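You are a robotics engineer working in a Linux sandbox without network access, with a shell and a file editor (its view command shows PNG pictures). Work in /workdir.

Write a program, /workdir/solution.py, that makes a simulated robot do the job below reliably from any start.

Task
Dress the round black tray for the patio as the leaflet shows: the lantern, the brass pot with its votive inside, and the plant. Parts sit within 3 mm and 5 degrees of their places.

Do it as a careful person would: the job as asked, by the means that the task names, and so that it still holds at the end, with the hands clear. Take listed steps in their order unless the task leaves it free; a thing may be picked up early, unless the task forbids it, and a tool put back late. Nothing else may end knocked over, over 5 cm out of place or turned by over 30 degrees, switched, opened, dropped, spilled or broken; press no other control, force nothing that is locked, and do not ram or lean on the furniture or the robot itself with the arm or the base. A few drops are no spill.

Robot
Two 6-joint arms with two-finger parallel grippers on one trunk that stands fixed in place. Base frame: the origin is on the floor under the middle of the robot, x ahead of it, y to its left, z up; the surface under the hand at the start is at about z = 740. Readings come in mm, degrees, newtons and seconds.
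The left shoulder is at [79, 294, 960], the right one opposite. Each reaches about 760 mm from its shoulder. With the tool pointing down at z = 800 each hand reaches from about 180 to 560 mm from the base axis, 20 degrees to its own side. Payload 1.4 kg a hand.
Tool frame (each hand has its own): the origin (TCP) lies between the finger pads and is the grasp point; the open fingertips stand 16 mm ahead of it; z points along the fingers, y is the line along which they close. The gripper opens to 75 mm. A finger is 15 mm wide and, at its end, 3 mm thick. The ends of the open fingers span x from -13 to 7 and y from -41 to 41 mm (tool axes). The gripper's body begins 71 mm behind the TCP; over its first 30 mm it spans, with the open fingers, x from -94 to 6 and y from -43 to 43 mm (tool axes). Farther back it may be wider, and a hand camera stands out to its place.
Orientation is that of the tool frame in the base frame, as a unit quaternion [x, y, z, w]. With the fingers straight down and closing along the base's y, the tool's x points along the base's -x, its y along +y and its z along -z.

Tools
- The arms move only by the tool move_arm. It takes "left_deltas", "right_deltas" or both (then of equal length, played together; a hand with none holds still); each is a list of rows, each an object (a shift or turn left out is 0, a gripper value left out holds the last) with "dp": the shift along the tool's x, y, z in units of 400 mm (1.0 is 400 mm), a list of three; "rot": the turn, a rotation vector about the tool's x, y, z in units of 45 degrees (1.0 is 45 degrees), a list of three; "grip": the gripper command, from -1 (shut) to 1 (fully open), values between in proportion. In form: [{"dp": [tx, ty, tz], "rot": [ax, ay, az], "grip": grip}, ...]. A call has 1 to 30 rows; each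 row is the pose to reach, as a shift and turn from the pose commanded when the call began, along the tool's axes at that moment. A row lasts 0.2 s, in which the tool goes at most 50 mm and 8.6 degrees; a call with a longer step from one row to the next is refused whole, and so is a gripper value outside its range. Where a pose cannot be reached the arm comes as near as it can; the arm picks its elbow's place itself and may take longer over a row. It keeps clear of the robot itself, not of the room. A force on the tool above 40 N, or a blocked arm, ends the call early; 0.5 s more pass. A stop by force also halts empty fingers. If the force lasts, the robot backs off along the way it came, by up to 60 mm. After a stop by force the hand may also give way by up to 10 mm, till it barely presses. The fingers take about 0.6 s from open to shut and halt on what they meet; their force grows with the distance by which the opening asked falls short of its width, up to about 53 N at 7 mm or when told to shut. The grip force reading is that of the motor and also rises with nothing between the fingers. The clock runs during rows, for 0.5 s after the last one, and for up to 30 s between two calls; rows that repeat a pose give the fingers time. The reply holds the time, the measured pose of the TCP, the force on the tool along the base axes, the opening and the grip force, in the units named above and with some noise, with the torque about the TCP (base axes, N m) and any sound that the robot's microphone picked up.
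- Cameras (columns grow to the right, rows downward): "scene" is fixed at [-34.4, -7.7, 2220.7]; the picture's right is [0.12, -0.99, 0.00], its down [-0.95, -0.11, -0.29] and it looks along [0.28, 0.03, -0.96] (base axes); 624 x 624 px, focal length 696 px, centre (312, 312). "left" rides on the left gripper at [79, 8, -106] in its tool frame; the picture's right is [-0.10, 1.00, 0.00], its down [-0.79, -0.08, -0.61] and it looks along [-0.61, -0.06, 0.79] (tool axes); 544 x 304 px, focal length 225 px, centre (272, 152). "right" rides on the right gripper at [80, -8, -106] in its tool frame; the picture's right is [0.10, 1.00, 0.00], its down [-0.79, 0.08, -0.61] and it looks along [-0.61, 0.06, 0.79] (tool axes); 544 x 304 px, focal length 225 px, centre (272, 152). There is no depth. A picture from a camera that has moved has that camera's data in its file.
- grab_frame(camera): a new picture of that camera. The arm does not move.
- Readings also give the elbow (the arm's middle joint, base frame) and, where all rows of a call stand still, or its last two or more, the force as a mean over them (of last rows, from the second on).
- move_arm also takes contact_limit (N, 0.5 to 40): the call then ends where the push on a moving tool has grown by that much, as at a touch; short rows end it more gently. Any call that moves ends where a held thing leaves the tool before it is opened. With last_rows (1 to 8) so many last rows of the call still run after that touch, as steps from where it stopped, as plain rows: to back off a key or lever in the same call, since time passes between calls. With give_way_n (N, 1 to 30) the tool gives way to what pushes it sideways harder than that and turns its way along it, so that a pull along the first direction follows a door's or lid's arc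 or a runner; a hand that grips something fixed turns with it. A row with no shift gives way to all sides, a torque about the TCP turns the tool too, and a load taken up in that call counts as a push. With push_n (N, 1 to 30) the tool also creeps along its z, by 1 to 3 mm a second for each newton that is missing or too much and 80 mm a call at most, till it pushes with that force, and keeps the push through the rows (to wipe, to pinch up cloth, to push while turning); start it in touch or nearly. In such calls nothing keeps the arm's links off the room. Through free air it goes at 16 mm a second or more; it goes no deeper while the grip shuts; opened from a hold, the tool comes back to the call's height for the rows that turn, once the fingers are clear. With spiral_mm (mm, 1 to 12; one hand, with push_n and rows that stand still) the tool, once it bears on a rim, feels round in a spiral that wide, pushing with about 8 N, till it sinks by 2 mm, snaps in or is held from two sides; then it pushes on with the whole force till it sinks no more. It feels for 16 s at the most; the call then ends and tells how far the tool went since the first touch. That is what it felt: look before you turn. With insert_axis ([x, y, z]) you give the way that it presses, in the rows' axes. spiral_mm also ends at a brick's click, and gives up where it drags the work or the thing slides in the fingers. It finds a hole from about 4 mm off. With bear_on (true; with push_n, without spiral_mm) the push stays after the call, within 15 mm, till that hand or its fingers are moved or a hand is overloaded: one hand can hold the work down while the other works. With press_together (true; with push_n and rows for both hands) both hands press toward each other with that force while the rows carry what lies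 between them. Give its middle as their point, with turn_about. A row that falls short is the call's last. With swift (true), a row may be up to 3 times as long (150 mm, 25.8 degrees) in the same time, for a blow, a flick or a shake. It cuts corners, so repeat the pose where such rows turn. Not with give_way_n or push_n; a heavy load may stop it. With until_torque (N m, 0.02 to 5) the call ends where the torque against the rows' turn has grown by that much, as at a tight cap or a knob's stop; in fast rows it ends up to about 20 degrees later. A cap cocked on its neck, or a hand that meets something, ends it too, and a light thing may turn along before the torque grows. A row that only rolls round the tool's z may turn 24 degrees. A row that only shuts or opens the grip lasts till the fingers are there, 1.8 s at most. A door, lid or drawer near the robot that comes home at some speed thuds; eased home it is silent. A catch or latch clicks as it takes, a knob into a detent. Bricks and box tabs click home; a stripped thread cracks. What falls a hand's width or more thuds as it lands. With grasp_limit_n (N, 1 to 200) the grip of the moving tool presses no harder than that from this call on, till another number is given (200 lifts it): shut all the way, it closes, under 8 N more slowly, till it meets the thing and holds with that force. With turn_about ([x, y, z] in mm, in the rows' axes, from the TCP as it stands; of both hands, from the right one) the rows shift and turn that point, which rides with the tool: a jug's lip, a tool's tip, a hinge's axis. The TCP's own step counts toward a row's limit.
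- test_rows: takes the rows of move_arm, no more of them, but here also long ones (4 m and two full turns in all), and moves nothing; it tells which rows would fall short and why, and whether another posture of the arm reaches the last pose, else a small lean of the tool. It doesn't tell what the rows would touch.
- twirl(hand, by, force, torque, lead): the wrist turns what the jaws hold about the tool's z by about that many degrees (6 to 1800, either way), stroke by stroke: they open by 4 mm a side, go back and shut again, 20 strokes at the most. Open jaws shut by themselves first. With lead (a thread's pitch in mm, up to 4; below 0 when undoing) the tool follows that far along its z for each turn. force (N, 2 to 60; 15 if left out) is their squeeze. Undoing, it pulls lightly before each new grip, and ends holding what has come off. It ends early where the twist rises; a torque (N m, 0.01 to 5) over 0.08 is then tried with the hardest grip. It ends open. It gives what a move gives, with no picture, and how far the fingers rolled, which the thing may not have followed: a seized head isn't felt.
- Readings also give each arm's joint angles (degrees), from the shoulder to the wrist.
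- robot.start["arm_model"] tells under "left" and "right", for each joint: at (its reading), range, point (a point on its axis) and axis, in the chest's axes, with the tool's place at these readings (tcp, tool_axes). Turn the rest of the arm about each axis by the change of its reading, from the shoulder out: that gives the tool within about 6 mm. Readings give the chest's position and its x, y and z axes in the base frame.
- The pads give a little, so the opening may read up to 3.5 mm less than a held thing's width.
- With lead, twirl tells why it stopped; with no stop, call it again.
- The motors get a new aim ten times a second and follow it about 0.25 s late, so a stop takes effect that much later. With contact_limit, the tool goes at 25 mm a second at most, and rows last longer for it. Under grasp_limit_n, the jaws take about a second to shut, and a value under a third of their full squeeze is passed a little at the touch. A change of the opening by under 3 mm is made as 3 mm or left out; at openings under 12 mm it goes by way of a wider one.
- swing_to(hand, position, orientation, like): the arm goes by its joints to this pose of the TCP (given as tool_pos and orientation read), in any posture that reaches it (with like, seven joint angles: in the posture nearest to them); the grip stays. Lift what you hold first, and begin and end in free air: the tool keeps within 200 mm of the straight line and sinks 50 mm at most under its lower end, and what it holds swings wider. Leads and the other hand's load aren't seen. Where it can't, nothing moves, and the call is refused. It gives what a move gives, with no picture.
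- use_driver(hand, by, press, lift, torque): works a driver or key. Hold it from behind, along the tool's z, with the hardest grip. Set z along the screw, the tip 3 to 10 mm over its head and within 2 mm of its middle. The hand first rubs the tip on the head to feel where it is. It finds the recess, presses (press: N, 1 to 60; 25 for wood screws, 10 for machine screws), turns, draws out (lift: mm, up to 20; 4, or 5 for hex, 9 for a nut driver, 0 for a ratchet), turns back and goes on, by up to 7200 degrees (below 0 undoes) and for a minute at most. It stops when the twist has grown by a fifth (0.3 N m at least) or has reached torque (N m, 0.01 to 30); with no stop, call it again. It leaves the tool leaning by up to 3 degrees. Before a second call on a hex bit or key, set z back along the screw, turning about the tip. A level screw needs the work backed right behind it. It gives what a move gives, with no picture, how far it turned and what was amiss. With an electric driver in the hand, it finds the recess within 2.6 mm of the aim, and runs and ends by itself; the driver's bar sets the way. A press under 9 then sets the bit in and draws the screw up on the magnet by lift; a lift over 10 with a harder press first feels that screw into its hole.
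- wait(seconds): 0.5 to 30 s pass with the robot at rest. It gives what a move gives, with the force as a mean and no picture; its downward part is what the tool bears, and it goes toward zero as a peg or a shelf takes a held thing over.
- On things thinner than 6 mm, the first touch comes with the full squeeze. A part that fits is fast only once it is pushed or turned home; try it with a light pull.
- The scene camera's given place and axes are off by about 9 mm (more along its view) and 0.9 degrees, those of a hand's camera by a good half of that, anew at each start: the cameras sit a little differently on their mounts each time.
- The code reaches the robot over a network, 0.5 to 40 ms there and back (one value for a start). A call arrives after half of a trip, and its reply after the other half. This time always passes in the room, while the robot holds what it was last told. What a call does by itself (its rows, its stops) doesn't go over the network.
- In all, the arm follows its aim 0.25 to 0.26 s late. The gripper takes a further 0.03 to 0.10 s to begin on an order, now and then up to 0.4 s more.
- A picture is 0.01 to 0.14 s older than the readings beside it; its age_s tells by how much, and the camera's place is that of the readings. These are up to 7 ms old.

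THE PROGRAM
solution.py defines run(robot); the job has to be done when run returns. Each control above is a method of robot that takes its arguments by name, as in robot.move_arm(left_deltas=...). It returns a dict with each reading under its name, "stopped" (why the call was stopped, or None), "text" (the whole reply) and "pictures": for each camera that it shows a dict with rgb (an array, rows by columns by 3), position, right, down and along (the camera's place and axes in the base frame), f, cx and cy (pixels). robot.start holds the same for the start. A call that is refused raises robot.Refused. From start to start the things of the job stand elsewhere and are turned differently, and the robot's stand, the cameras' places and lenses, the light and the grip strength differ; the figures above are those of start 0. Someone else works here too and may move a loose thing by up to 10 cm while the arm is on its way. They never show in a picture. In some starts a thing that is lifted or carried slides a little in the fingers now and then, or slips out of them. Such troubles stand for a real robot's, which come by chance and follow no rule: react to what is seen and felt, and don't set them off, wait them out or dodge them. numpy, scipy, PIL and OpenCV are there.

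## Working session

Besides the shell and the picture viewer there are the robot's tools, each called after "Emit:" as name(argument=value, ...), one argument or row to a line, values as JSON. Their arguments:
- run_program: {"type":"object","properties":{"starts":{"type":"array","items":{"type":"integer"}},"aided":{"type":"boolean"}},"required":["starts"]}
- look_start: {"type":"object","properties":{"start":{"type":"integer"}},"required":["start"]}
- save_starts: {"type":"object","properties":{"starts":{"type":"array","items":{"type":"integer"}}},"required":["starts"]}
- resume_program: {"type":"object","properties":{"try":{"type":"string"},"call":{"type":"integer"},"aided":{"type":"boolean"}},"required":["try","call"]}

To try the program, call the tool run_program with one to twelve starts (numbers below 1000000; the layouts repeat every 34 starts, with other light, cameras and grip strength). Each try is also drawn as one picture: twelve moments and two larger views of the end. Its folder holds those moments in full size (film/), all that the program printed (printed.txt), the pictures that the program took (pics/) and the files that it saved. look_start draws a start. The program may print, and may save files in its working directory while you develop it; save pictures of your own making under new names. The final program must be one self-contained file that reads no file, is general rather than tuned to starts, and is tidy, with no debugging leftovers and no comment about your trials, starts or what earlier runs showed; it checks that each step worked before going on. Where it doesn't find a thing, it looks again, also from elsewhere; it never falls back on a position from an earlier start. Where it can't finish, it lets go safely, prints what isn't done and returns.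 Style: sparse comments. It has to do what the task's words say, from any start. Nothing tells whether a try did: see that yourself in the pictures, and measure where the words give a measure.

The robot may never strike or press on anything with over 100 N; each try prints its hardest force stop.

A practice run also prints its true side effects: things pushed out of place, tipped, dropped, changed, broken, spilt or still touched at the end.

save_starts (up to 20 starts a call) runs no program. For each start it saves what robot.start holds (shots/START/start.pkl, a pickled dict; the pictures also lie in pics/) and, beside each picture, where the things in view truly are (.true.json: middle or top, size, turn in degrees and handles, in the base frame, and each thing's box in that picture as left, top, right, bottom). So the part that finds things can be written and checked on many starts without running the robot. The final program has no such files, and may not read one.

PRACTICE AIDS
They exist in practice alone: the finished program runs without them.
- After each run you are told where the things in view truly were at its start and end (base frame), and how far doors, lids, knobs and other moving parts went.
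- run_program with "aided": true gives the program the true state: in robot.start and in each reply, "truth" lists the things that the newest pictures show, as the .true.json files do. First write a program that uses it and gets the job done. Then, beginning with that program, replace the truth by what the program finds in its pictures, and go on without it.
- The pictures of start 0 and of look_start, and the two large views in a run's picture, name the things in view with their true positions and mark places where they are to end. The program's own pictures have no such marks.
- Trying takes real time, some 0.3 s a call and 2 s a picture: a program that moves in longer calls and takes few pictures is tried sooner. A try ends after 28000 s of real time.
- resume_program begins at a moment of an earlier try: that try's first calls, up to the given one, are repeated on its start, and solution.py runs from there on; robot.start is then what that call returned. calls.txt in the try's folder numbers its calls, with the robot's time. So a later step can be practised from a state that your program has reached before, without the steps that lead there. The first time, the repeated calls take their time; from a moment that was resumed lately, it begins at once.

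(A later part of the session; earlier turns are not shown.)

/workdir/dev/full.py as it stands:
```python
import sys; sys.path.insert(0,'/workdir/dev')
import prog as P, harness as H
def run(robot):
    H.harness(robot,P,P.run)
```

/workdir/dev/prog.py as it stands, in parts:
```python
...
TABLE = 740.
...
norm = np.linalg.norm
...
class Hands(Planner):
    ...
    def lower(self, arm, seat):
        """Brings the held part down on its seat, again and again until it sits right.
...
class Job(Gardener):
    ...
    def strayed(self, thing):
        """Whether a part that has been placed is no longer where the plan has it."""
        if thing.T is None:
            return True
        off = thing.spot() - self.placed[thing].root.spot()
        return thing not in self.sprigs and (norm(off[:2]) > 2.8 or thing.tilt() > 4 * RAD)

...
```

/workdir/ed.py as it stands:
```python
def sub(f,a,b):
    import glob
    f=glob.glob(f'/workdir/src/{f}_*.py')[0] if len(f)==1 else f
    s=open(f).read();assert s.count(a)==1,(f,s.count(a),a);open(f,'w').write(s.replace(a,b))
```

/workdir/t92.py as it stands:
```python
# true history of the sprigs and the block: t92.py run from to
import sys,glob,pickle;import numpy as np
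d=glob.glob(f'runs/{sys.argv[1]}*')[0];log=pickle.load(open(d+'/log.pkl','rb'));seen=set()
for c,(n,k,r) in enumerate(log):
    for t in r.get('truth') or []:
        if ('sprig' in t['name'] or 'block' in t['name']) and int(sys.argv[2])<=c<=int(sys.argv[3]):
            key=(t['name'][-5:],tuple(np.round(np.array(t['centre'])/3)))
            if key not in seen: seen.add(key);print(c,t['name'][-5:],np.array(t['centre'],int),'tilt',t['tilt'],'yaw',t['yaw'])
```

```bash
cd /workdir && cat > t113.py <<'E'
import sys, re, glob, collections, numpy as np
np.set_printoptions(precision=2, suppress=True, linewidth=200)
PLAN = {'planter': (7.7, -84.7)}
PLAN.update({k: (-76.7, 35.8) for k in ('pot', 'votive', 'pot lid')}); PLAN.update({k: (69.9, 48.3) for k in ('lantern base', 'candle', 'sleeve', 'lantern lid')})
data = collections.defaultdict(list)
for f in sorted(glob.glob('runs/0*/log.txt')):
    run = f.split('/')[1]
    if not sys.argv[1] <= run[:3] <= sys.argv[2]: continue
    true, got, hand, first = {}, {}, {}, {}
    for line in open(f):
        m = re.match(r'\s*\[(\d+)\]\s*(.*)', line)
        if not m: continue
        t = m[2]
        if t.startswith('look'): eye = t.split()[2]
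        if t.startswith('|'):
            for n, v in re.findall(r'\| ([a-z ]+) true \[([^\]]*)\]', t): true[n] = np.array(list(map(float, v.split())))[:2]
        g = re.match(r'gripped ([a-z ]+) \d', t)
        if g: hand[g[1]] = eye
        p = re.match(r'placed ([a-z ]+) \[', t)
        if p: first[p[1]] = true[p[1]] - true['tray'] - PLAN[p[1]]
    for n in first:
        data[n, hand[n]].append(np.r_[first[n], true[n] - true['tray'] - PLAN[n]])
for k in sorted(data):
    v = np.array(data[k]); r = np.linalg.norm(v[:, 2:], axis=1)
    print(k, len(v), 'placed mean', v[:, :2].mean(0), 'sd', v[:, :2].std(0), '| last mean', v[:, 2:].mean(0), 'sd', v[:, 2:].std(0), 'max', np.sort(r)[-3:])
E
python t113.py 026 033
```

```text
('candle', 'left') 44 placed mean [-0.42  0.47] sd [0.81 0.79] | last mean [-0.42  0.47] sd [0.81 0.79] max [2.02 2.02 3.3 ]
('lantern base', 'left') 43 placed mean [-0.27  0.19] sd [0.75 0.87] | last mean [-0.32  0.28] sd [0.72 0.81] max [1.92 2.02 2.55]
('lantern base', 'right') 1 placed mean [1.1 0.7] sd [0. 0.] | last mean [1.1 0.7] sd [0. 0.] max [1.3]
('lantern lid', 'left') 44 placed mean [-0.74  0.5 ] sd [0.71 0.81] | last mean [-0.72  0.5 ] sd [0.75 0.81] max [2.55 2.55 2.85]
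('planter', 'left') 7 placed mean [-0.56  0.13] sd [0.64 0.49] | last mean [-0.41 -0.01] sd [0.7  0.45] max [0.76 0.99 1.73]
('planter', 'right') 37 placed mean [ 0.16 -0.46] sd [1.07 0.68] | last mean [ 0.38 -0.38] sd [1.32 1.12] max [2.4  2.64 6.37]
('pot', 'left') 17 placed mean [-0.71  0.79] sd [0.6  0.77] | last mean [-0.12  0.44] sd [0.51 0.73] max [1.24 1.32 2.22]
('pot', 'right') 27 placed mean [-0.23 -0.32] sd [1.09 1.  ] | last mean [-0.   -0.24] sd [0.81 0.83] max [1.88 2.22 2.48]
('pot lid', 'left') 4 placed mean [ 0.2 -0.3] sd [1.12 0.87] | last mean [ 0.2 -0.3] sd [1.12 0.87] max [1.24 1.53 1.88]
('pot lid', 'right') 40 placed mean [-0.47 -0.12] sd [0.97 0.88] | last mean [-0.47 -0.12] sd [0.97 0.88] max [2.82 2.92 2.92]
('sleeve', 'left') 44 placed mean [-0.29  0.27] sd [0.75 0.86] | last mean [-0.29  0.25] sd [0.75 0.86] max [2.02 2.55 2.55]
('votive', 'left') 43 placed mean [ 0.07 -0.45] sd [0.81 0.89] | last mean [ 0.05 -0.45] sd [0.83 0.89] max [1.93 2.22 2.48]
('votive', 'right') 1 placed mean [-0.3  0.2] sd [0. 0.] | last mean [-0.3  0.2] sd [0. 0.] max [0.36]
```

```bash
cd /workdir && python - <<'E'
from ed import sub
sub('i', "def strayed(self, thing):", "def strayed(self, thing, limit=2.8):")
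sub('i', "norm(off[:2]) > 2.8 or", "norm(off[:2]) > limit or")
sub('i', "            if self.strayed(lowest):", "            if self.strayed(lowest, 2.3 if self.redos_left > 2 else 2.8):")
E
rm -rf tmp/src_034; cp -r src tmp/src_034; python build.py dev
df -h /workdir | tail -1
```

```text
/dev/vda        252G  5.8G   76G   8% /
```

Emit:
run_program(
  starts=[304,339,311,312,314,316,320,325,329,333],
  aided=true,
)

```text
start 304: the program ran to its end; ended at 1221 s after 682 calls; force stops 0; side effects: none; picture: runs/034_start304/film.png
truly, at the start (base frame, mm): round tray middle [437.0, -22.0, 750.0], turned 92.0 degrees; lantern base middle [316.0, 235.0, 754.0], turned -81.0 degrees; battery candle middle [448.0, 211.0, 785.0], turned 4.0 degrees; lattice sleeve middle [618.0, 359.0, 815.0], turned -17.0 degrees; lantern lid middle [324.0, 409.0, 761.0], turned -78.0 degrees; brass pot middle [293.0, -275.0, 771.0], turned -94.0 degrees; scented votive middle [572.0, 194.0, 762.0], turned 100.0 degrees; pot lid middle [286.0, -408.0, 762.0], turned -92.0 degrees; round planter middle [452.0, -271.0, 789.0], turned -88.0 degrees; boxwood sprig middle [559.0, -469.0, 763.0], turned -143.0 degrees; boxwood sprig middle [700.0, -347.0, 762.0], turned -56.0 degrees; boxwood sprig middle [421.0, -489.0, 802.0], turned 156.0 degrees; boxwood sprig middle [280.0, -508.0, 762.0], turned 139.0 degrees; time plate middle [370.0, 645.0, 758.0], turned -90.0 degrees; day plate middle [435.0, 620.0, 758.0], turned -90.0 degrees; sprig block middle [439.0, -443.0, 760.0], turned -91.0 degrees
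truly, at the end (base frame, mm): round tray middle [437.0, -23.0, 750.0], turned 92.0 degrees; lantern base middle [507.0, 26.0, 759.0], turned -101.0 degrees; lattice sleeve middle [507.0, 26.0, 827.0], turned -47.0 degrees; lantern lid middle [505.0, 26.0, 916.0], turned -138.0 degrees; brass pot middle [359.0, 11.0, 776.0], turned -86.0 degrees; pot lid middle [358.0, 12.0, 822.0], turned -2.0 degrees; round planter middle [446.0, -107.0, 794.0], turned -89.0 degrees; boxwood sprig middle [423.0, -85.0, 858.0], turned 94.0 degrees; boxwood sprig middle [423.0, -133.0, 858.0], turned -24.0 degrees; boxwood sprig middle [471.0, -81.0, 858.0], turned 71.0 degrees; boxwood sprig middle [471.0, -131.0, 858.0], turned -157.0 degrees; face panel middle [330.0, -670.0, 756.0], turned -90.0 degrees; time plate middle [370.0, 645.0, 758.0], turned -90.0 degrees; panel rest middle [330.0, -670.0, 746.0], turned -90.0 degrees; sprig block middle [439.0, -443.0, 760.0], turned -91.0 degrees; day plate middle [435.0, 620.0, 758.0], turned -90.0 degrees
The tray is dressed.

start 339: the program ran to its end; ended at 1219 s after 661 calls; force stops 0; side effects: none; picture: runs/034_start339/film.png
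truly, at the start (base frame, mm): round tray middle [443.0, 87.0, 750.0], turned -91.0 degrees; lantern base middle [293.0, 337.0, 754.0], turned -83.0 degrees; battery candle middle [598.0, 406.0, 785.0], turned -110.0 degrees; lattice sleeve middle [472.0, 511.0, 815.0], turned 79.0 degrees; lantern lid middle [278.0, 498.0, 761.0], turned -91.0 degrees; brass pot middle [283.0, -163.0, 771.0], turned -81.0 degrees; scented votive middle [424.0, 315.0, 762.0], turned 87.0 degrees; pot lid middle [266.0, -301.0, 762.0], turned -83.0 degrees; round planter middle [450.0, -167.0, 789.0], turned -90.0 degrees; boxwood sprig middle [676.0, -183.0, 762.0], turned 162.0 degrees; boxwood sprig middle [442.0, -418.0, 762.0], turned 121.0 degrees; boxwood sprig middle [420.0, -263.0, 803.0], turned 93.0 degrees; boxwood sprig middle [626.0, -139.0, 762.0], turned -44.0 degrees; face panel middle [330.0, -570.0, 756.0], turned -90.0 degrees; panel rest middle [330.0, -570.0, 746.0], turned -90.0 degrees; sprig block middle [460.0, -310.0, 760.0], turned -90.0 degrees
truly, at the end (base frame, mm): round tray middle [443.0, 87.0, 750.0], turned -91.0 degrees; lantern base middle [512.0, 136.0, 759.0], turned -123.0 degrees; lattice sleeve middle [512.0, 136.0, 827.0], turned 36.0 degrees; lantern lid middle [512.0, 136.0, 916.0], turned 158.0 degrees; brass pot middle [365.0, 122.0, 776.0], turned -40.0 degrees; pot lid middle [365.0, 121.0, 822.0], turned -4.0 degrees; round planter middle [451.0, 2.0, 794.0], turned -90.0 degrees; boxwood sprig middle [475.0, 27.0, 858.0], turned -113.0 degrees; boxwood sprig middle [427.0, -22.0, 858.0], turned 144.0 degrees; boxwood sprig middle [475.0, -22.0, 858.0], turned 95.0 degrees; boxwood sprig middle [427.0, 25.0, 858.0], turned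 155.0 degrees; face panel middle [330.0, -570.0, 756.0], turned -90.0 degrees; panel rest middle [330.0, -570.0, 746.0], turned -90.0 degrees; time plate middle [370.0, 745.0, 758.0], turned -90.0 degrees; letterbox hatch middle [470.0, -570.0, 753.0], turned -90.0 degrees; day plate middle [435.0, 720.0, 758.0], turned -90.0 degrees
The tray is dressed.

start 311: the program ran to its end; ended at 1192 s after 639 calls; force stops 0; side effects: none; picture: runs/034_start311/film.png
truly, at the start (base frame, mm): round tray middle [433.0, 91.0, 750.0], turned -90.0 degrees; lantern base middle [356.0, 339.0, 754.0], turned -94.0 degrees; battery candle middle [496.0, 315.0, 785.0], turned -86.0 degrees; lattice sleeve middle [576.0, 528.0, 815.0], turned 129.0 degrees; lantern lid middle [351.0, 501.0, 761.0], turned -75.0 degrees; brass pot middle [367.0, -156.0, 771.0], turned 106.0 degrees; scented votive middle [565.0, 300.0, 762.0], turned 104.0 degrees; pot lid middle [349.0, -294.0, 762.0], turned -90.0 degrees; round planter middle [505.0, -160.0, 789.0], turned -90.0 degrees; boxwood sprig middle [743.0, -167.0, 762.0], turned 40.0 degrees; boxwood sprig middle [664.0, -319.0, 762.0], turned -68.0 degrees; boxwood sprig middle [361.0, -408.0, 762.0], turned 43.0 degrees; boxwood sprig middle [612.0, -155.0, 762.0], turned 4.0 degrees; sprig block middle [510.0, -310.0, 760.0], turned -90.0 degrees
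truly, at the end (base frame, mm): round tray middle [433.0, 91.0, 750.0], turned -90.0 degrees; lantern base middle [502.0, 139.0, 759.0], turned -124.0 degrees; battery candle middle [502.0, 138.0, 797.0], turned -107.0 degrees; lattice sleeve middle [501.0, 139.0, 827.0], turned 81.0 degrees; lantern lid middle [501.0, 139.0, 916.0], turned -125.0 degrees; brass pot middle [355.0, 126.0, 776.0], turned 111.0 degrees; pot lid middle [355.0, 126.0, 822.0], turned -39.0 degrees; round planter middle [441.0, 6.0, 794.0], turned -90.0 degrees; boxwood sprig middle [416.0, -19.0, 858.0], turned 46.0 degrees; boxwood sprig middle [416.0, 29.0, 858.0], turned 91.0 degrees; boxwood sprig middle [466.0, -18.0, 858.0], turned 144.0 degrees; boxwood sprig middle [466.0, 30.0, 858.0], turned 104.0 degrees; face panel middle [380.0, -570.0, 756.0], turned -90.0 degrees; panel rest middle [380.0, -570.0, 746.0], turned -90.0 degrees
The tray is dressed.

start 312: the program ran to its end; ended at 1237 s after 678 calls; force stops 0; side effects: none; picture: runs/034_start312/film.png
truly, at the start (base frame, mm): round tray middle [351.0, 7.0, 750.0], turned -88.0 degrees; lantern base middle [275.0, 256.0, 754.0], turned -92.0 degrees; battery candle middle [359.0, 456.0, 785.0], turned -98.0 degrees; lattice sleeve middle [425.0, 356.0, 815.0], turned -91.0 degrees; lantern lid middle [219.0, 402.0, 761.0], turned -99.0 degrees; brass pot middle [215.0, -257.0, 771.0], turned -107.0 degrees; scented votive middle [541.0, 225.0, 762.0], turned -168.0 degrees; pot lid middle [253.0, -406.0, 762.0], turned -93.0 degrees; round planter middle [416.0, -257.0, 789.0], turned -30.0 degrees; boxwood sprig middle [300.0, -510.0, 762.0], turned 46.0 degrees; boxwood sprig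 middle [518.0, -344.0, 763.0], turned 51.0 degrees; boxwood sprig middle [230.0, -521.0, 762.0], turned -149.0 degrees; boxwood sprig middle [570.0, -478.0, 762.0], turned 104.0 degrees; face panel middle [272.0, -687.0, 756.0], turned -91.0 degrees; panel rest middle [272.0, -687.0, 746.0], turned -91.0 degrees; day plate middle [385.0, 620.0, 758.0], turned -90.0 degrees
truly, at the end (base frame, mm): round tray middle [351.0, 7.0, 750.0], turned -88.0 degrees; lantern base middle [421.0, 56.0, 759.0], turned -92.0 degrees; lattice sleeve middle [422.0, 56.0, 827.0], turned -142.0 degrees; lantern lid middle [421.0, 56.0, 916.0], turned 87.0 degrees; brass pot middle [275.0, 42.0, 776.0], turned -98.0 degrees; pot lid middle [274.0, 41.0, 822.0], turned 27.0 degrees; round planter middle [360.0, -78.0, 794.0], turned 1.0 degrees; boxwood sprig middle [384.0, -102.0, 858.0], turned 177.0 degrees; boxwood sprig middle [336.0, -102.0, 858.0], turned 37.0 degrees; boxwood sprig middle [333.0, -53.0, 858.0], turned 135.0 degrees; boxwood sprig middle [384.0, -53.0, 858.0], turned 144.0 degrees; face panel middle [272.0, -687.0, 756.0], turned -91.0 degrees; time plate middle [320.0, 645.0, 758.0], turned -90.0 degrees; panel rest middle [272.0, -687.0, 746.0], turned -91.0 degrees; day plate middle [385.0, 620.0, 758.0], turned -90.0 degrees; sprig block middle [410.0, -410.0, 760.0], turned -90.0 degrees
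The tray is dressed.

start 314: the program ran to its end; ended at 1172 s after 651 calls; force stops 0; side effects: none; picture: runs/034_start314/film.png
truly, at the start (base frame, mm): round tray middle [347.0, 86.0, 750.0], turned -92.0 degrees; lantern base middle [265.0, 358.0, 754.0], turned 155.0 degrees; battery candle middle [425.0, 308.0, 785.0], turned 10.0 degrees; lattice sleeve middle [447.0, 462.0, 815.0], turned -6.0 degrees; lantern lid middle [272.0, 527.0, 761.0], turned 6.0 degrees; brass pot middle [230.0, -182.0, 771.0], turned 148.0 degrees; scented votive middle [553.0, 561.0, 762.0], turned 84.0 degrees; pot lid middle [254.0, -366.0, 762.0], turned -3.0 degrees; round planter middle [405.0, -160.0, 789.0], turned -90.0 degrees; boxwood sprig middle [536.0, -118.0, 763.0], turned 27.0 degrees; boxwood sprig middle [534.0, -339.0, 762.0], turned -142.0 degrees; boxwood sprig middle [565.0, -233.0, 763.0], turned -107.0 degrees; boxwood sprig middle [390.0, -443.0, 763.0], turned -82.0 degrees; sprig block middle [404.0, -342.0, 760.0], turned -92.0 degrees; face panel middle [280.0, -570.0, 756.0], turned -90.0 degrees; panel rest middle [280.0, -570.0, 746.0], turned -90.0 degrees
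truly, at the end (base frame, mm): round tray middle [347.0, 86.0, 750.0], turned -93.0 degrees; lantern base middle [417.0, 134.0, 759.0], turned 95.0 degrees; lattice sleeve middle [417.0, 133.0, 827.0], turned -51.0 degrees; lantern lid middle [416.0, 134.0, 916.0], turned -64.0 degrees; brass pot middle [270.0, 123.0, 776.0], turned -179.0 degrees; pot lid middle [270.0, 122.0, 822.0], turned 106.0 degrees; round planter middle [354.0, 0.0, 794.0], turned -90.0 degrees; boxwood sprig middle [376.0, 22.0, 858.0], turned 89.0 degrees; boxwood sprig middle [330.0, 25.0, 858.0], turned 104.0 degrees; boxwood sprig middle [380.0, -23.0, 858.0], turned 34.0 degrees; boxwood sprig middle [330.0, -24.0, 858.0], turned -26.0 degrees; face panel middle [280.0, -570.0, 756.0], turned -90.0 degrees; panel rest middle [280.0, -570.0, 746.0], turned -90.0 degrees; time plate middle [320.0, 745.0, 758.0], turned -90.0 degrees; letterbox hatch middle [420.0, -570.0, 753.0], turned -90.0 degrees; day plate middle [385.0, 720.0, 758.0], turned -90.0 degrees
The tray is dressed.

start 316: the program ran to its end; ended at 1524 s after 834 calls; force stops 0; side effects: none; picture: runs/034_start316/film.png
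truly, at the start (base frame, mm): round tray middle [464.0, -11.0, 750.0], turned -89.0 degrees; lantern base middle [399.0, 237.0, 754.0], turned 2.0 degrees; battery candle middle [572.0, 282.0, 785.0], turned 38.0 degrees; lattice sleeve middle [503.0, 423.0, 815.0], turned 55.0 degrees; lantern lid middle [336.0, 417.0, 761.0], turned -6.0 degrees; brass pot middle [307.0, -270.0, 771.0], turned -93.0 degrees; scented votive middle [579.0, 199.0, 762.0], turned -106.0 degrees; pot lid middle [363.0, -401.0, 762.0], turned -88.0 degrees; round planter middle [478.0, -264.0, 789.0], turned -91.0 degrees; boxwood sprig middle [765.0, -230.0, 762.0], turned 105.0 degrees; boxwood sprig middle [649.0, -483.0, 762.0], turned 104.0 degrees; boxwood sprig middle [637.0, -265.0, 762.0], turned -155.0 degrees; boxwood sprig middle [375.0, -508.0, 762.0], turned -63.0 degrees; face panel middle [380.0, -670.0, 756.0], turned -90.0 degrees; panel rest middle [380.0, -670.0, 746.0], turned -90.0 degrees; sprig block middle [510.0, -410.0, 760.0], turned -90.0 degrees
truly, at the end (base frame, mm): round tray middle [464.0, -11.0, 750.0], turned -89.0 degrees; lantern base middle [534.0, 38.0, 759.0], turned -17.0 degrees; lattice sleeve middle [534.0, 38.0, 827.0], turned -6.0 degrees; lantern lid middle [534.0, 38.0, 916.0], turned -56.0 degrees; brass pot middle [389.0, 24.0, 776.0], turned -56.0 degrees; pot lid middle [388.0, 23.0, 822.0], turned -28.0 degrees; round planter middle [473.0, -96.0, 794.0], turned -90.0 degrees; boxwood sprig middle [450.0, -120.0, 858.0], turned 163.0 degrees; boxwood sprig middle [449.0, -70.0, 858.0], turned 114.0 degrees; boxwood sprig middle [497.0, -71.0, 858.0], turned 136.0 degrees; boxwood sprig middle [498.0, -120.0, 858.0], turned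 128.0 degrees; face panel middle [380.0, -670.0, 756.0], turned -90.0 degrees; panel rest middle [380.0, -670.0, 746.0], turned -90.0 degrees; time plate middle [420.0, 645.0, 758.0], turned -90.0 degrees
The tray is dressed.

start 320: the program ran to its end; ended at 1196 s after 661 calls; force stops 0; side effects: none; picture: runs/034_start320/film.png
truly, at the start (base frame, mm): round tray middle [414.0, 1.0, 750.0], turned -2.0 degrees; lantern base middle [285.0, 253.0, 754.0], turned -88.0 degrees; battery candle middle [407.0, 310.0, 785.0], turned 27.0 degrees; lattice sleeve middle [619.0, 394.0, 815.0], turned -24.0 degrees; lantern lid middle [255.0, 411.0, 761.0], turned -89.0 degrees; brass pot middle [310.0, -253.0, 771.0], turned -82.0 degrees; scented votive middle [453.0, 223.0, 762.0], turned 149.0 degrees; pot lid middle [293.0, -404.0, 762.0], turned -95.0 degrees; round planter middle [463.0, -254.0, 789.0], turned -96.0 degrees; boxwood sprig middle [356.0, -513.0, 762.0], turned 91.0 degrees; boxwood sprig middle [703.0, -391.0, 763.0], turned 59.0 degrees; boxwood sprig middle [749.0, -158.0, 763.0], turned 152.0 degrees; boxwood sprig middle [733.0, -255.0, 762.0], turned -29.0 degrees; sprig block middle [431.0, -399.0, 760.0], turned -96.0 degrees
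truly, at the end (base frame, mm): round tray middle [414.0, 1.0, 750.0], turned -2.0 degrees; lantern base middle [483.0, 51.0, 759.0], turned -68.0 degrees; lattice sleeve middle [483.0, 50.0, 827.0], turned -71.0 degrees; lantern lid middle [483.0, 50.0, 916.0], turned -179.0 degrees; brass pot middle [337.0, 37.0, 776.0], turned -61.0 degrees; pot lid middle [337.0, 37.0, 822.0], turned -17.0 degrees; round planter middle [423.0, -83.0, 794.0], turned -89.0 degrees; boxwood sprig middle [448.0, -57.0, 858.0], turned 144.0 degrees; boxwood sprig middle [447.0, -106.0, 858.0], turned -35.0 degrees; boxwood sprig middle [400.0, -106.0, 858.0], turned -54.0 degrees; boxwood sprig middle [399.0, -59.0, 858.0], turned 94.0 degrees; face panel middle [330.0, -670.0, 756.0], turned -90.0 degrees; panel rest middle [330.0, -670.0, 746.0], turned -90.0 degrees; time plate middle [370.0, 645.0, 758.0], turned -90.0 degrees; sprig block middle [431.0, -399.0, 760.0], turned -96.0 degrees; day plate middle [435.0, 620.0, 758.0], turned -90.0 degrees
The tray is dressed.

start 325: the program ran to its end; ended at 1328 s after 731 calls; force stops 0; side effects: none; picture: runs/034_start325/film.png
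truly, at the start (base frame, mm): round tray middle [376.0, 137.0, 750.0], turned -88.0 degrees; lantern base middle [227.0, 402.0, 754.0], turned -90.0 degrees; battery candle middle [364.0, 398.0, 785.0], turned 84.0 degrees; lattice sleeve middle [416.0, 577.0, 815.0], turned 101.0 degrees; lantern lid middle [233.0, 547.0, 761.0], turned 87.0 degrees; brass pot middle [226.0, -106.0, 771.0], turned -89.0 degrees; scented votive middle [444.0, 400.0, 762.0], turned -77.0 degrees; pot lid middle [250.0, -259.0, 762.0], turned -99.0 degrees; round planter middle [405.0, -110.0, 789.0], turned -90.0 degrees; boxwood sprig middle [531.0, -284.0, 763.0], turned -30.0 degrees; boxwood sprig middle [437.0, -219.0, 815.0], turned -95.0 degrees; boxwood sprig middle [624.0, -121.0, 762.0], turned 125.0 degrees; boxwood sprig middle [434.0, -372.0, 763.0], turned -86.0 degrees; face panel middle [280.0, -520.0, 756.0], turned -90.0 degrees; panel rest middle [280.0, -520.0, 746.0], turned -90.0 degrees; letterbox hatch middle [420.0, -520.0, 753.0], turned -90.0 degrees
truly, at the end (base frame, mm): round tray middle [376.0, 137.0, 750.0], turned -88.0 degrees; lantern base middle [446.0, 185.0, 759.0], turned -150.0 degrees; lattice sleeve middle [446.0, 186.0, 827.0], turned 38.0 degrees; lantern lid middle [445.0, 186.0, 916.0], turned 6.0 degrees; brass pot middle [299.0, 174.0, 776.0], turned -41.0 degrees; pot lid middle [298.0, 173.0, 822.0], turned -138.0 degrees; round planter middle [383.0, 52.0, 794.0], turned -90.0 degrees; boxwood sprig middle [407.0, 77.0, 858.0], turned 96.0 degrees; boxwood sprig middle [359.0, 28.0, 858.0], turned -54.0 degrees; boxwood sprig middle [359.0, 75.0, 858.0], turned 132.0 degrees; boxwood sprig middle [409.0, 29.0, 858.0],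 turned 113.0 degrees; face panel middle [280.0, -520.0, 756.0], turned -90.0 degrees; panel rest middle [280.0, -520.0, 746.0], turned -90.0 degrees; letterbox hatch middle [420.0, -520.0, 753.0], turned -90.0 degrees; time plate middle [320.0, 795.0, 758.0], turned -90.0 degrees; letterbox frame middle [355.0, -795.0, 757.0], turned -90.0 degrees
The tray is dressed.

start 329: the program ran to its end; ended at 1521 s after 862 calls; force stops 0; side effects: none; picture: runs/034_start329/film.png
truly, at the start (base frame, mm): round tray middle [463.0, 62.0, 750.0], turned -90.0 degrees; lantern base middle [364.0, 303.0, 754.0], turned -86.0 degrees; battery candle middle [544.0, 335.0, 785.0], turned -178.0 degrees; lattice sleeve middle [525.0, 452.0, 815.0], turned 117.0 degrees; lantern lid middle [373.0, 442.0, 761.0], turned -84.0 degrees; brass pot middle [341.0, -204.0, 771.0], turned -105.0 degrees; scented votive middle [474.0, 274.0, 762.0], turned 45.0 degrees; pot lid middle [325.0, -348.0, 762.0], turned -95.0 degrees; round planter middle [496.0, -186.0, 789.0], turned -93.0 degrees; boxwood sprig middle [466.0, -466.0, 762.0], turned 83.0 degrees; boxwood sprig middle [782.0, -288.0, 763.0], turned 43.0 degrees; boxwood sprig middle [354.0, -462.0, 762.0], turned -46.0 degrees; boxwood sprig middle [591.0, -344.0, 762.0], turned 169.0 degrees; face panel middle [380.0, -620.0, 756.0], turned -90.0 degrees; panel rest middle [380.0, -620.0, 746.0], turned -90.0 degrees; sprig block middle [506.0, -347.0, 760.0], turned -107.0 degrees
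truly, at the end (base frame, mm): round tray middle [463.0, 62.0, 750.0], turned -90.0 degrees; lantern base middle [532.0, 111.0, 759.0], turned -105.0 degrees; battery candle middle [532.0, 111.0, 797.0], turned 109.0 degrees; lattice sleeve middle [533.0, 110.0, 827.0], turned 82.0 degrees; lantern lid middle [532.0, 111.0, 916.0], turned -125.0 degrees; brass pot middle [386.0, 98.0, 776.0], turned -71.0 degrees; pot lid middle [386.0, 99.0, 822.0], turned -35.0 degrees; round planter middle [470.0, -23.0, 794.0], turned -90.0 degrees; boxwood sprig middle [495.0, -48.0, 858.0], turned -153.0 degrees; boxwood sprig middle [817.0, -292.0, 762.0], turned 50.0 degrees; boxwood sprig middle [495.0, 3.0, 858.0], turned 107.0 degrees; boxwood sprig middle [446.0, 2.0, 858.0], turned 95.0 degrees; face panel middle [380.0, -620.0, 756.0], turned -90.0 degrees; panel rest middle [380.0, -620.0, 746.0], turned -90.0 degrees; time plate middle [420.0, 695.0, 758.0], turned -90.0 degrees
Stopped: no sprig is within reach.
Not in place: sprig.

start 333: the program ran to its end; ended at 1332 s after 747 calls; force stops 0; side effects: none; picture: runs/034_start333/film.png
truly, at the start (base frame, mm): round tray middle [338.0, -65.0, 750.0], turned -89.0 degrees; lantern base middle [260.0, 207.0, 754.0], turned -86.0 degrees; battery candle middle [397.0, 214.0, 785.0], turned 44.0 degrees; lattice sleeve middle [486.0, 364.0, 815.0], turned -156.0 degrees; lantern lid middle [281.0, 355.0, 761.0], turned -94.0 degrees; brass pot middle [224.0, -340.0, 771.0], turned 75.0 degrees; scented votive middle [444.0, 143.0, 762.0], turned -85.0 degrees; pot lid middle [224.0, -482.0, 762.0], turned -174.0 degrees; round planter middle [405.0, -310.0, 789.0], turned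 -90.0 degrees; boxwood sprig middle [413.0, -504.0, 802.0], turned 138.0 degrees; boxwood sprig middle [439.0, -416.0, 815.0], turned -77.0 degrees; boxwood sprig middle [551.0, -335.0, 762.0], turned -31.0 degrees; boxwood sprig middle [586.0, -531.0, 762.0], turned -40.0 degrees; sprig block middle [407.0, -466.0, 760.0], turned -77.0 degrees; tray leaflet middle [632.0, 36.0, 873.0], turned -90.0 degrees
truly, at the end (base frame, mm): round tray middle [338.0, -65.0, 750.0], turned -89.0 degrees; lantern base middle [408.0, -17.0, 759.0], turned -75.0 degrees; lattice sleeve middle [408.0, -17.0, 827.0], turned 153.0 degrees; lantern lid middle [407.0, -17.0, 916.0], turned 176.0 degrees; brass pot middle [262.0, -30.0, 776.0], turned 93.0 degrees; pot lid middle [261.0, -30.0, 822.0], turned -54.0 degrees; round planter middle [345.0, -150.0, 794.0], turned -91.0 degrees; boxwood sprig middle [321.0, -125.0, 858.0], turned 160.0 degrees; boxwood sprig middle [320.0, -173.0, 858.0], turned 5.0 degrees; boxwood sprig middle [369.0, -174.0, 858.0], turned -166.0 degrees; boxwood sprig middle [370.0, -126.0, 858.0], turned 65.0 degrees; time plate middle [320.0, 595.0, 758.0], turned -90.0 degrees; face panel middle [280.0, -720.0, 756.0], turned -90.0 degrees; day plate middle [385.0, 570.0, 758.0], turned -90.0 degrees; panel rest middle [280.0, -720.0, 746.0], turned -90.0 degrees; sprig block middle [388.0, -459.0, 760.0], turned -65.0 degrees
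The tray is dressed.
```

```bash
cd /workdir && ls && cat lg.sh && wc src/*.py
```

```text
acc.py
build.py
dev
e1.py
e2.py
e3.py
ed.py
lg.sh
mem.sh
pics
rp.py
runs
shots
solution.py
src
start0
t1.py
t10.py
t100.py
t101.py
t102.py
t103.py
t104.py
t105.py
t106.py
t107.py
t108.py
t109.py
t11.py
t110.py
t111.py
t112.py
t113.py
t12.py
t13.py
t14.py
t15.py
t16.py
t17.py
t18.py
t19.py
t2.py
t20.py
t21.py
t22.py
t23.py
t24.py
t25.py
t26.py
t27.py
t3.py
t30.py
t31.py
t32.py
t4.py
t40.py
t41.py
t42.py
t43.py
t44.py
t45.py
t46.py
t47.py
t48.py
t5.py
t50.py
t51.py
t52.py
t53.py
t54.py
t55.py
t56.py
t57.py
t58.py
t6.py
t60.py
t61.py
t62.py
t63.py
t64.py
t65.py
t66.py
t67.py
t68.py
t69.py
t7.py
t70.py
t71.py
t72.py
t73.py
t74.py
t75.py
t76.py
t77.py
t78.py
t79.py
t8.py
t80.py
t81.py
t82.py
t83.py
t84.py
t85.py
t86.py
t87.py
t88.py
t89.py
t9.py
t90.py
t91.py
t92.py
t93.py
t94.py
t95.py
t96.py
t97.py
t98.py
t99.py
tab.py
tmp
tools_m.py
v000.jpg
#!/bin/bash
# lg.sh run [pattern] [width] [from] [to]
grep -v "^    \[" $(ls -d runs/$1* | head -1)/log.txt | awk -F'[][]' -v a=${4:-0} -v b=${5:-99999} '($2+0>=a && $2+0<=b) || $0 !~ /^\[/' | grep -E "${2:-gripped|placed|TROUBLE|moved|CUT|Error|END|no way|rearr}" | cut -c1-${3:-190}
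   203    998   6701 src/a_geom.py
   189   1606  11290 src/b_shapes.py
   232   1576  12241 src/c_arm.py
   238   1534  11889 src/d_vision.py
   365   2661  21366 src/e_scene.py
   191   1393  10543 src/f_plan.py
   408   2811  22257 src/g_hands.py
   124    617   5505 src/h_sprigs.py
   387   2010  18625 src/i_job.py
  2337  15206 120417 total
```

```bash
cd /workdir && ls runs/034_start329 | head -20; wc runs/034_start329/printed.txt; OMP_NUM_THREADS=1 python t92.py 034_start329 0 2000 2>&1 | tail -60
```

```text
calls.txt
film
film.png
log.pkl
log.txt
pics
printed.txt
snaps.pkl
solution.py
truth.pkl
v003.jpg
v005.jpg
v008.jpg
v010.jpg
v012.jpg
v014.jpg
v016.jpg
v018.jpg
v021.jpg
v023.jpg
 2 10 56 runs/034_start329/printed.txt
596 sprig [ 337 -236  762] tilt 90 yaw 10.0
597 sprig [ 338 -236  762] tilt 90 yaw 10.0
617 sprig [ 338 -236  792] tilt 90 yaw 10.0
619 sprig [ 409 -118  924] tilt 44 yaw 62.0
620 sprig [503   4 926] tilt 0 yaw 104.0
622 sprig [503   5 925] tilt 0 yaw 105.0
624 sprig [502   5 925] tilt 0 yaw 105.0
628 sprig [499   8 908] tilt 0 yaw 105.0
630 sprig [494   4 904] tilt 0 yaw 105.0
632 sprig [496   2 901] tilt 0 yaw 105.0
634 sprig [494   1 896] tilt 0 yaw 105.0
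636 sprig [494   2 898] tilt 1 yaw 105.0
638 sprig [494   2 883] tilt 1 yaw 105.0
640 sprig [495   2 872] tilt 1 yaw 105.0
642 sprig [493   0 858] tilt 4 yaw 105.0
647 sprig [494   1 858] tilt 2 yaw 106.0
649 sprig [496   3 858] tilt 0 yaw 107.0
668 sprig [ 467 -465  793] tilt 90 yaw 83.0
670 sprig [ 319 -290  898] tilt 90 yaw 129.0
671 sprig [ 316 -289  789] tilt 91 yaw 129.0
673 sprig [ 315 -289  763] tilt 91 yaw 129.0
674 sprig [ 316 -291  762] tilt 90 yaw 129.0
693 sprig [ 316 -291  793] tilt 90 yaw 129.0
695 sprig [498 -50 936] tilt 0 yaw -155.0
696 sprig [500 -49 925] tilt 0 yaw -155.0
698 sprig [500 -50 924] tilt 0 yaw -155.0
700 sprig [499 -50 922] tilt 0 yaw -155.0
704 sprig [502 -52 907] tilt 1 yaw -155.0
706 sprig [496 -48 899] tilt 0 yaw -156.0
708 sprig [497 -48 897] tilt 1 yaw -156.0
710 sprig [496 -48 896] tilt 1 yaw -156.0
712 sprig [496 -46 883] tilt 0 yaw -155.0
714 sprig [496 -48 870] tilt 0 yaw -155.0
716 sprig [494 -50 859] tilt 3 yaw -155.0
717 sprig [493 -49 858] tilt 3 yaw -155.0
721 sprig [495 -48 858] tilt 2 yaw -154.0
723 sprig [495 -46 858] tilt 0 yaw -154.0
738 sprig [ 601 -346  767] tilt 90 yaw 168.0
739 sprig [ 597 -345  764] tilt 90 yaw 168.0
741 sprig [ 603 -347  812] tilt 90 yaw 168.0
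743 sprig [ 347 -340  888] tilt 91 yaw 170.0
744 sprig [ 341 -340  791] tilt 91 yaw 171.0
746 sprig [ 341 -340  764] tilt 91 yaw 171.0
747 sprig [ 341 -341  762] tilt 90 yaw 170.0
767 sprig [ 342 -342  793] tilt 90 yaw 170.0
768 sprig [ 342 -342  794] tilt 90 yaw 170.0
769 sprig [ 392 -136  923] tilt 35 yaw 117.0
770 sprig [441   6 926] tilt 0 yaw 95.0
774 sprig [442   8 926] tilt 0 yaw 95.0
778 sprig [440   7 909] tilt 1 yaw 95.0
780 sprig [446   1 902] tilt 0 yaw 95.0
782 sprig [448   2 901] tilt 1 yaw 95.0
784 sprig [445   0 898] tilt 0 yaw 95.0
790 sprig [446   2 884] tilt 1 yaw 95.0
792 sprig [446   2 871] tilt 1 yaw 95.0
794 sprig [444   0 858] tilt 3 yaw 95.0
799 sprig [446   2 858] tilt 1 yaw 95.0
821 sprig [ 791 -282  762] tilt 90 yaw 44.0
822 sprig [ 808 -280  762] tilt 90 yaw 57.0
823 sprig [ 817 -291  763] tilt 90 yaw 50.0
```

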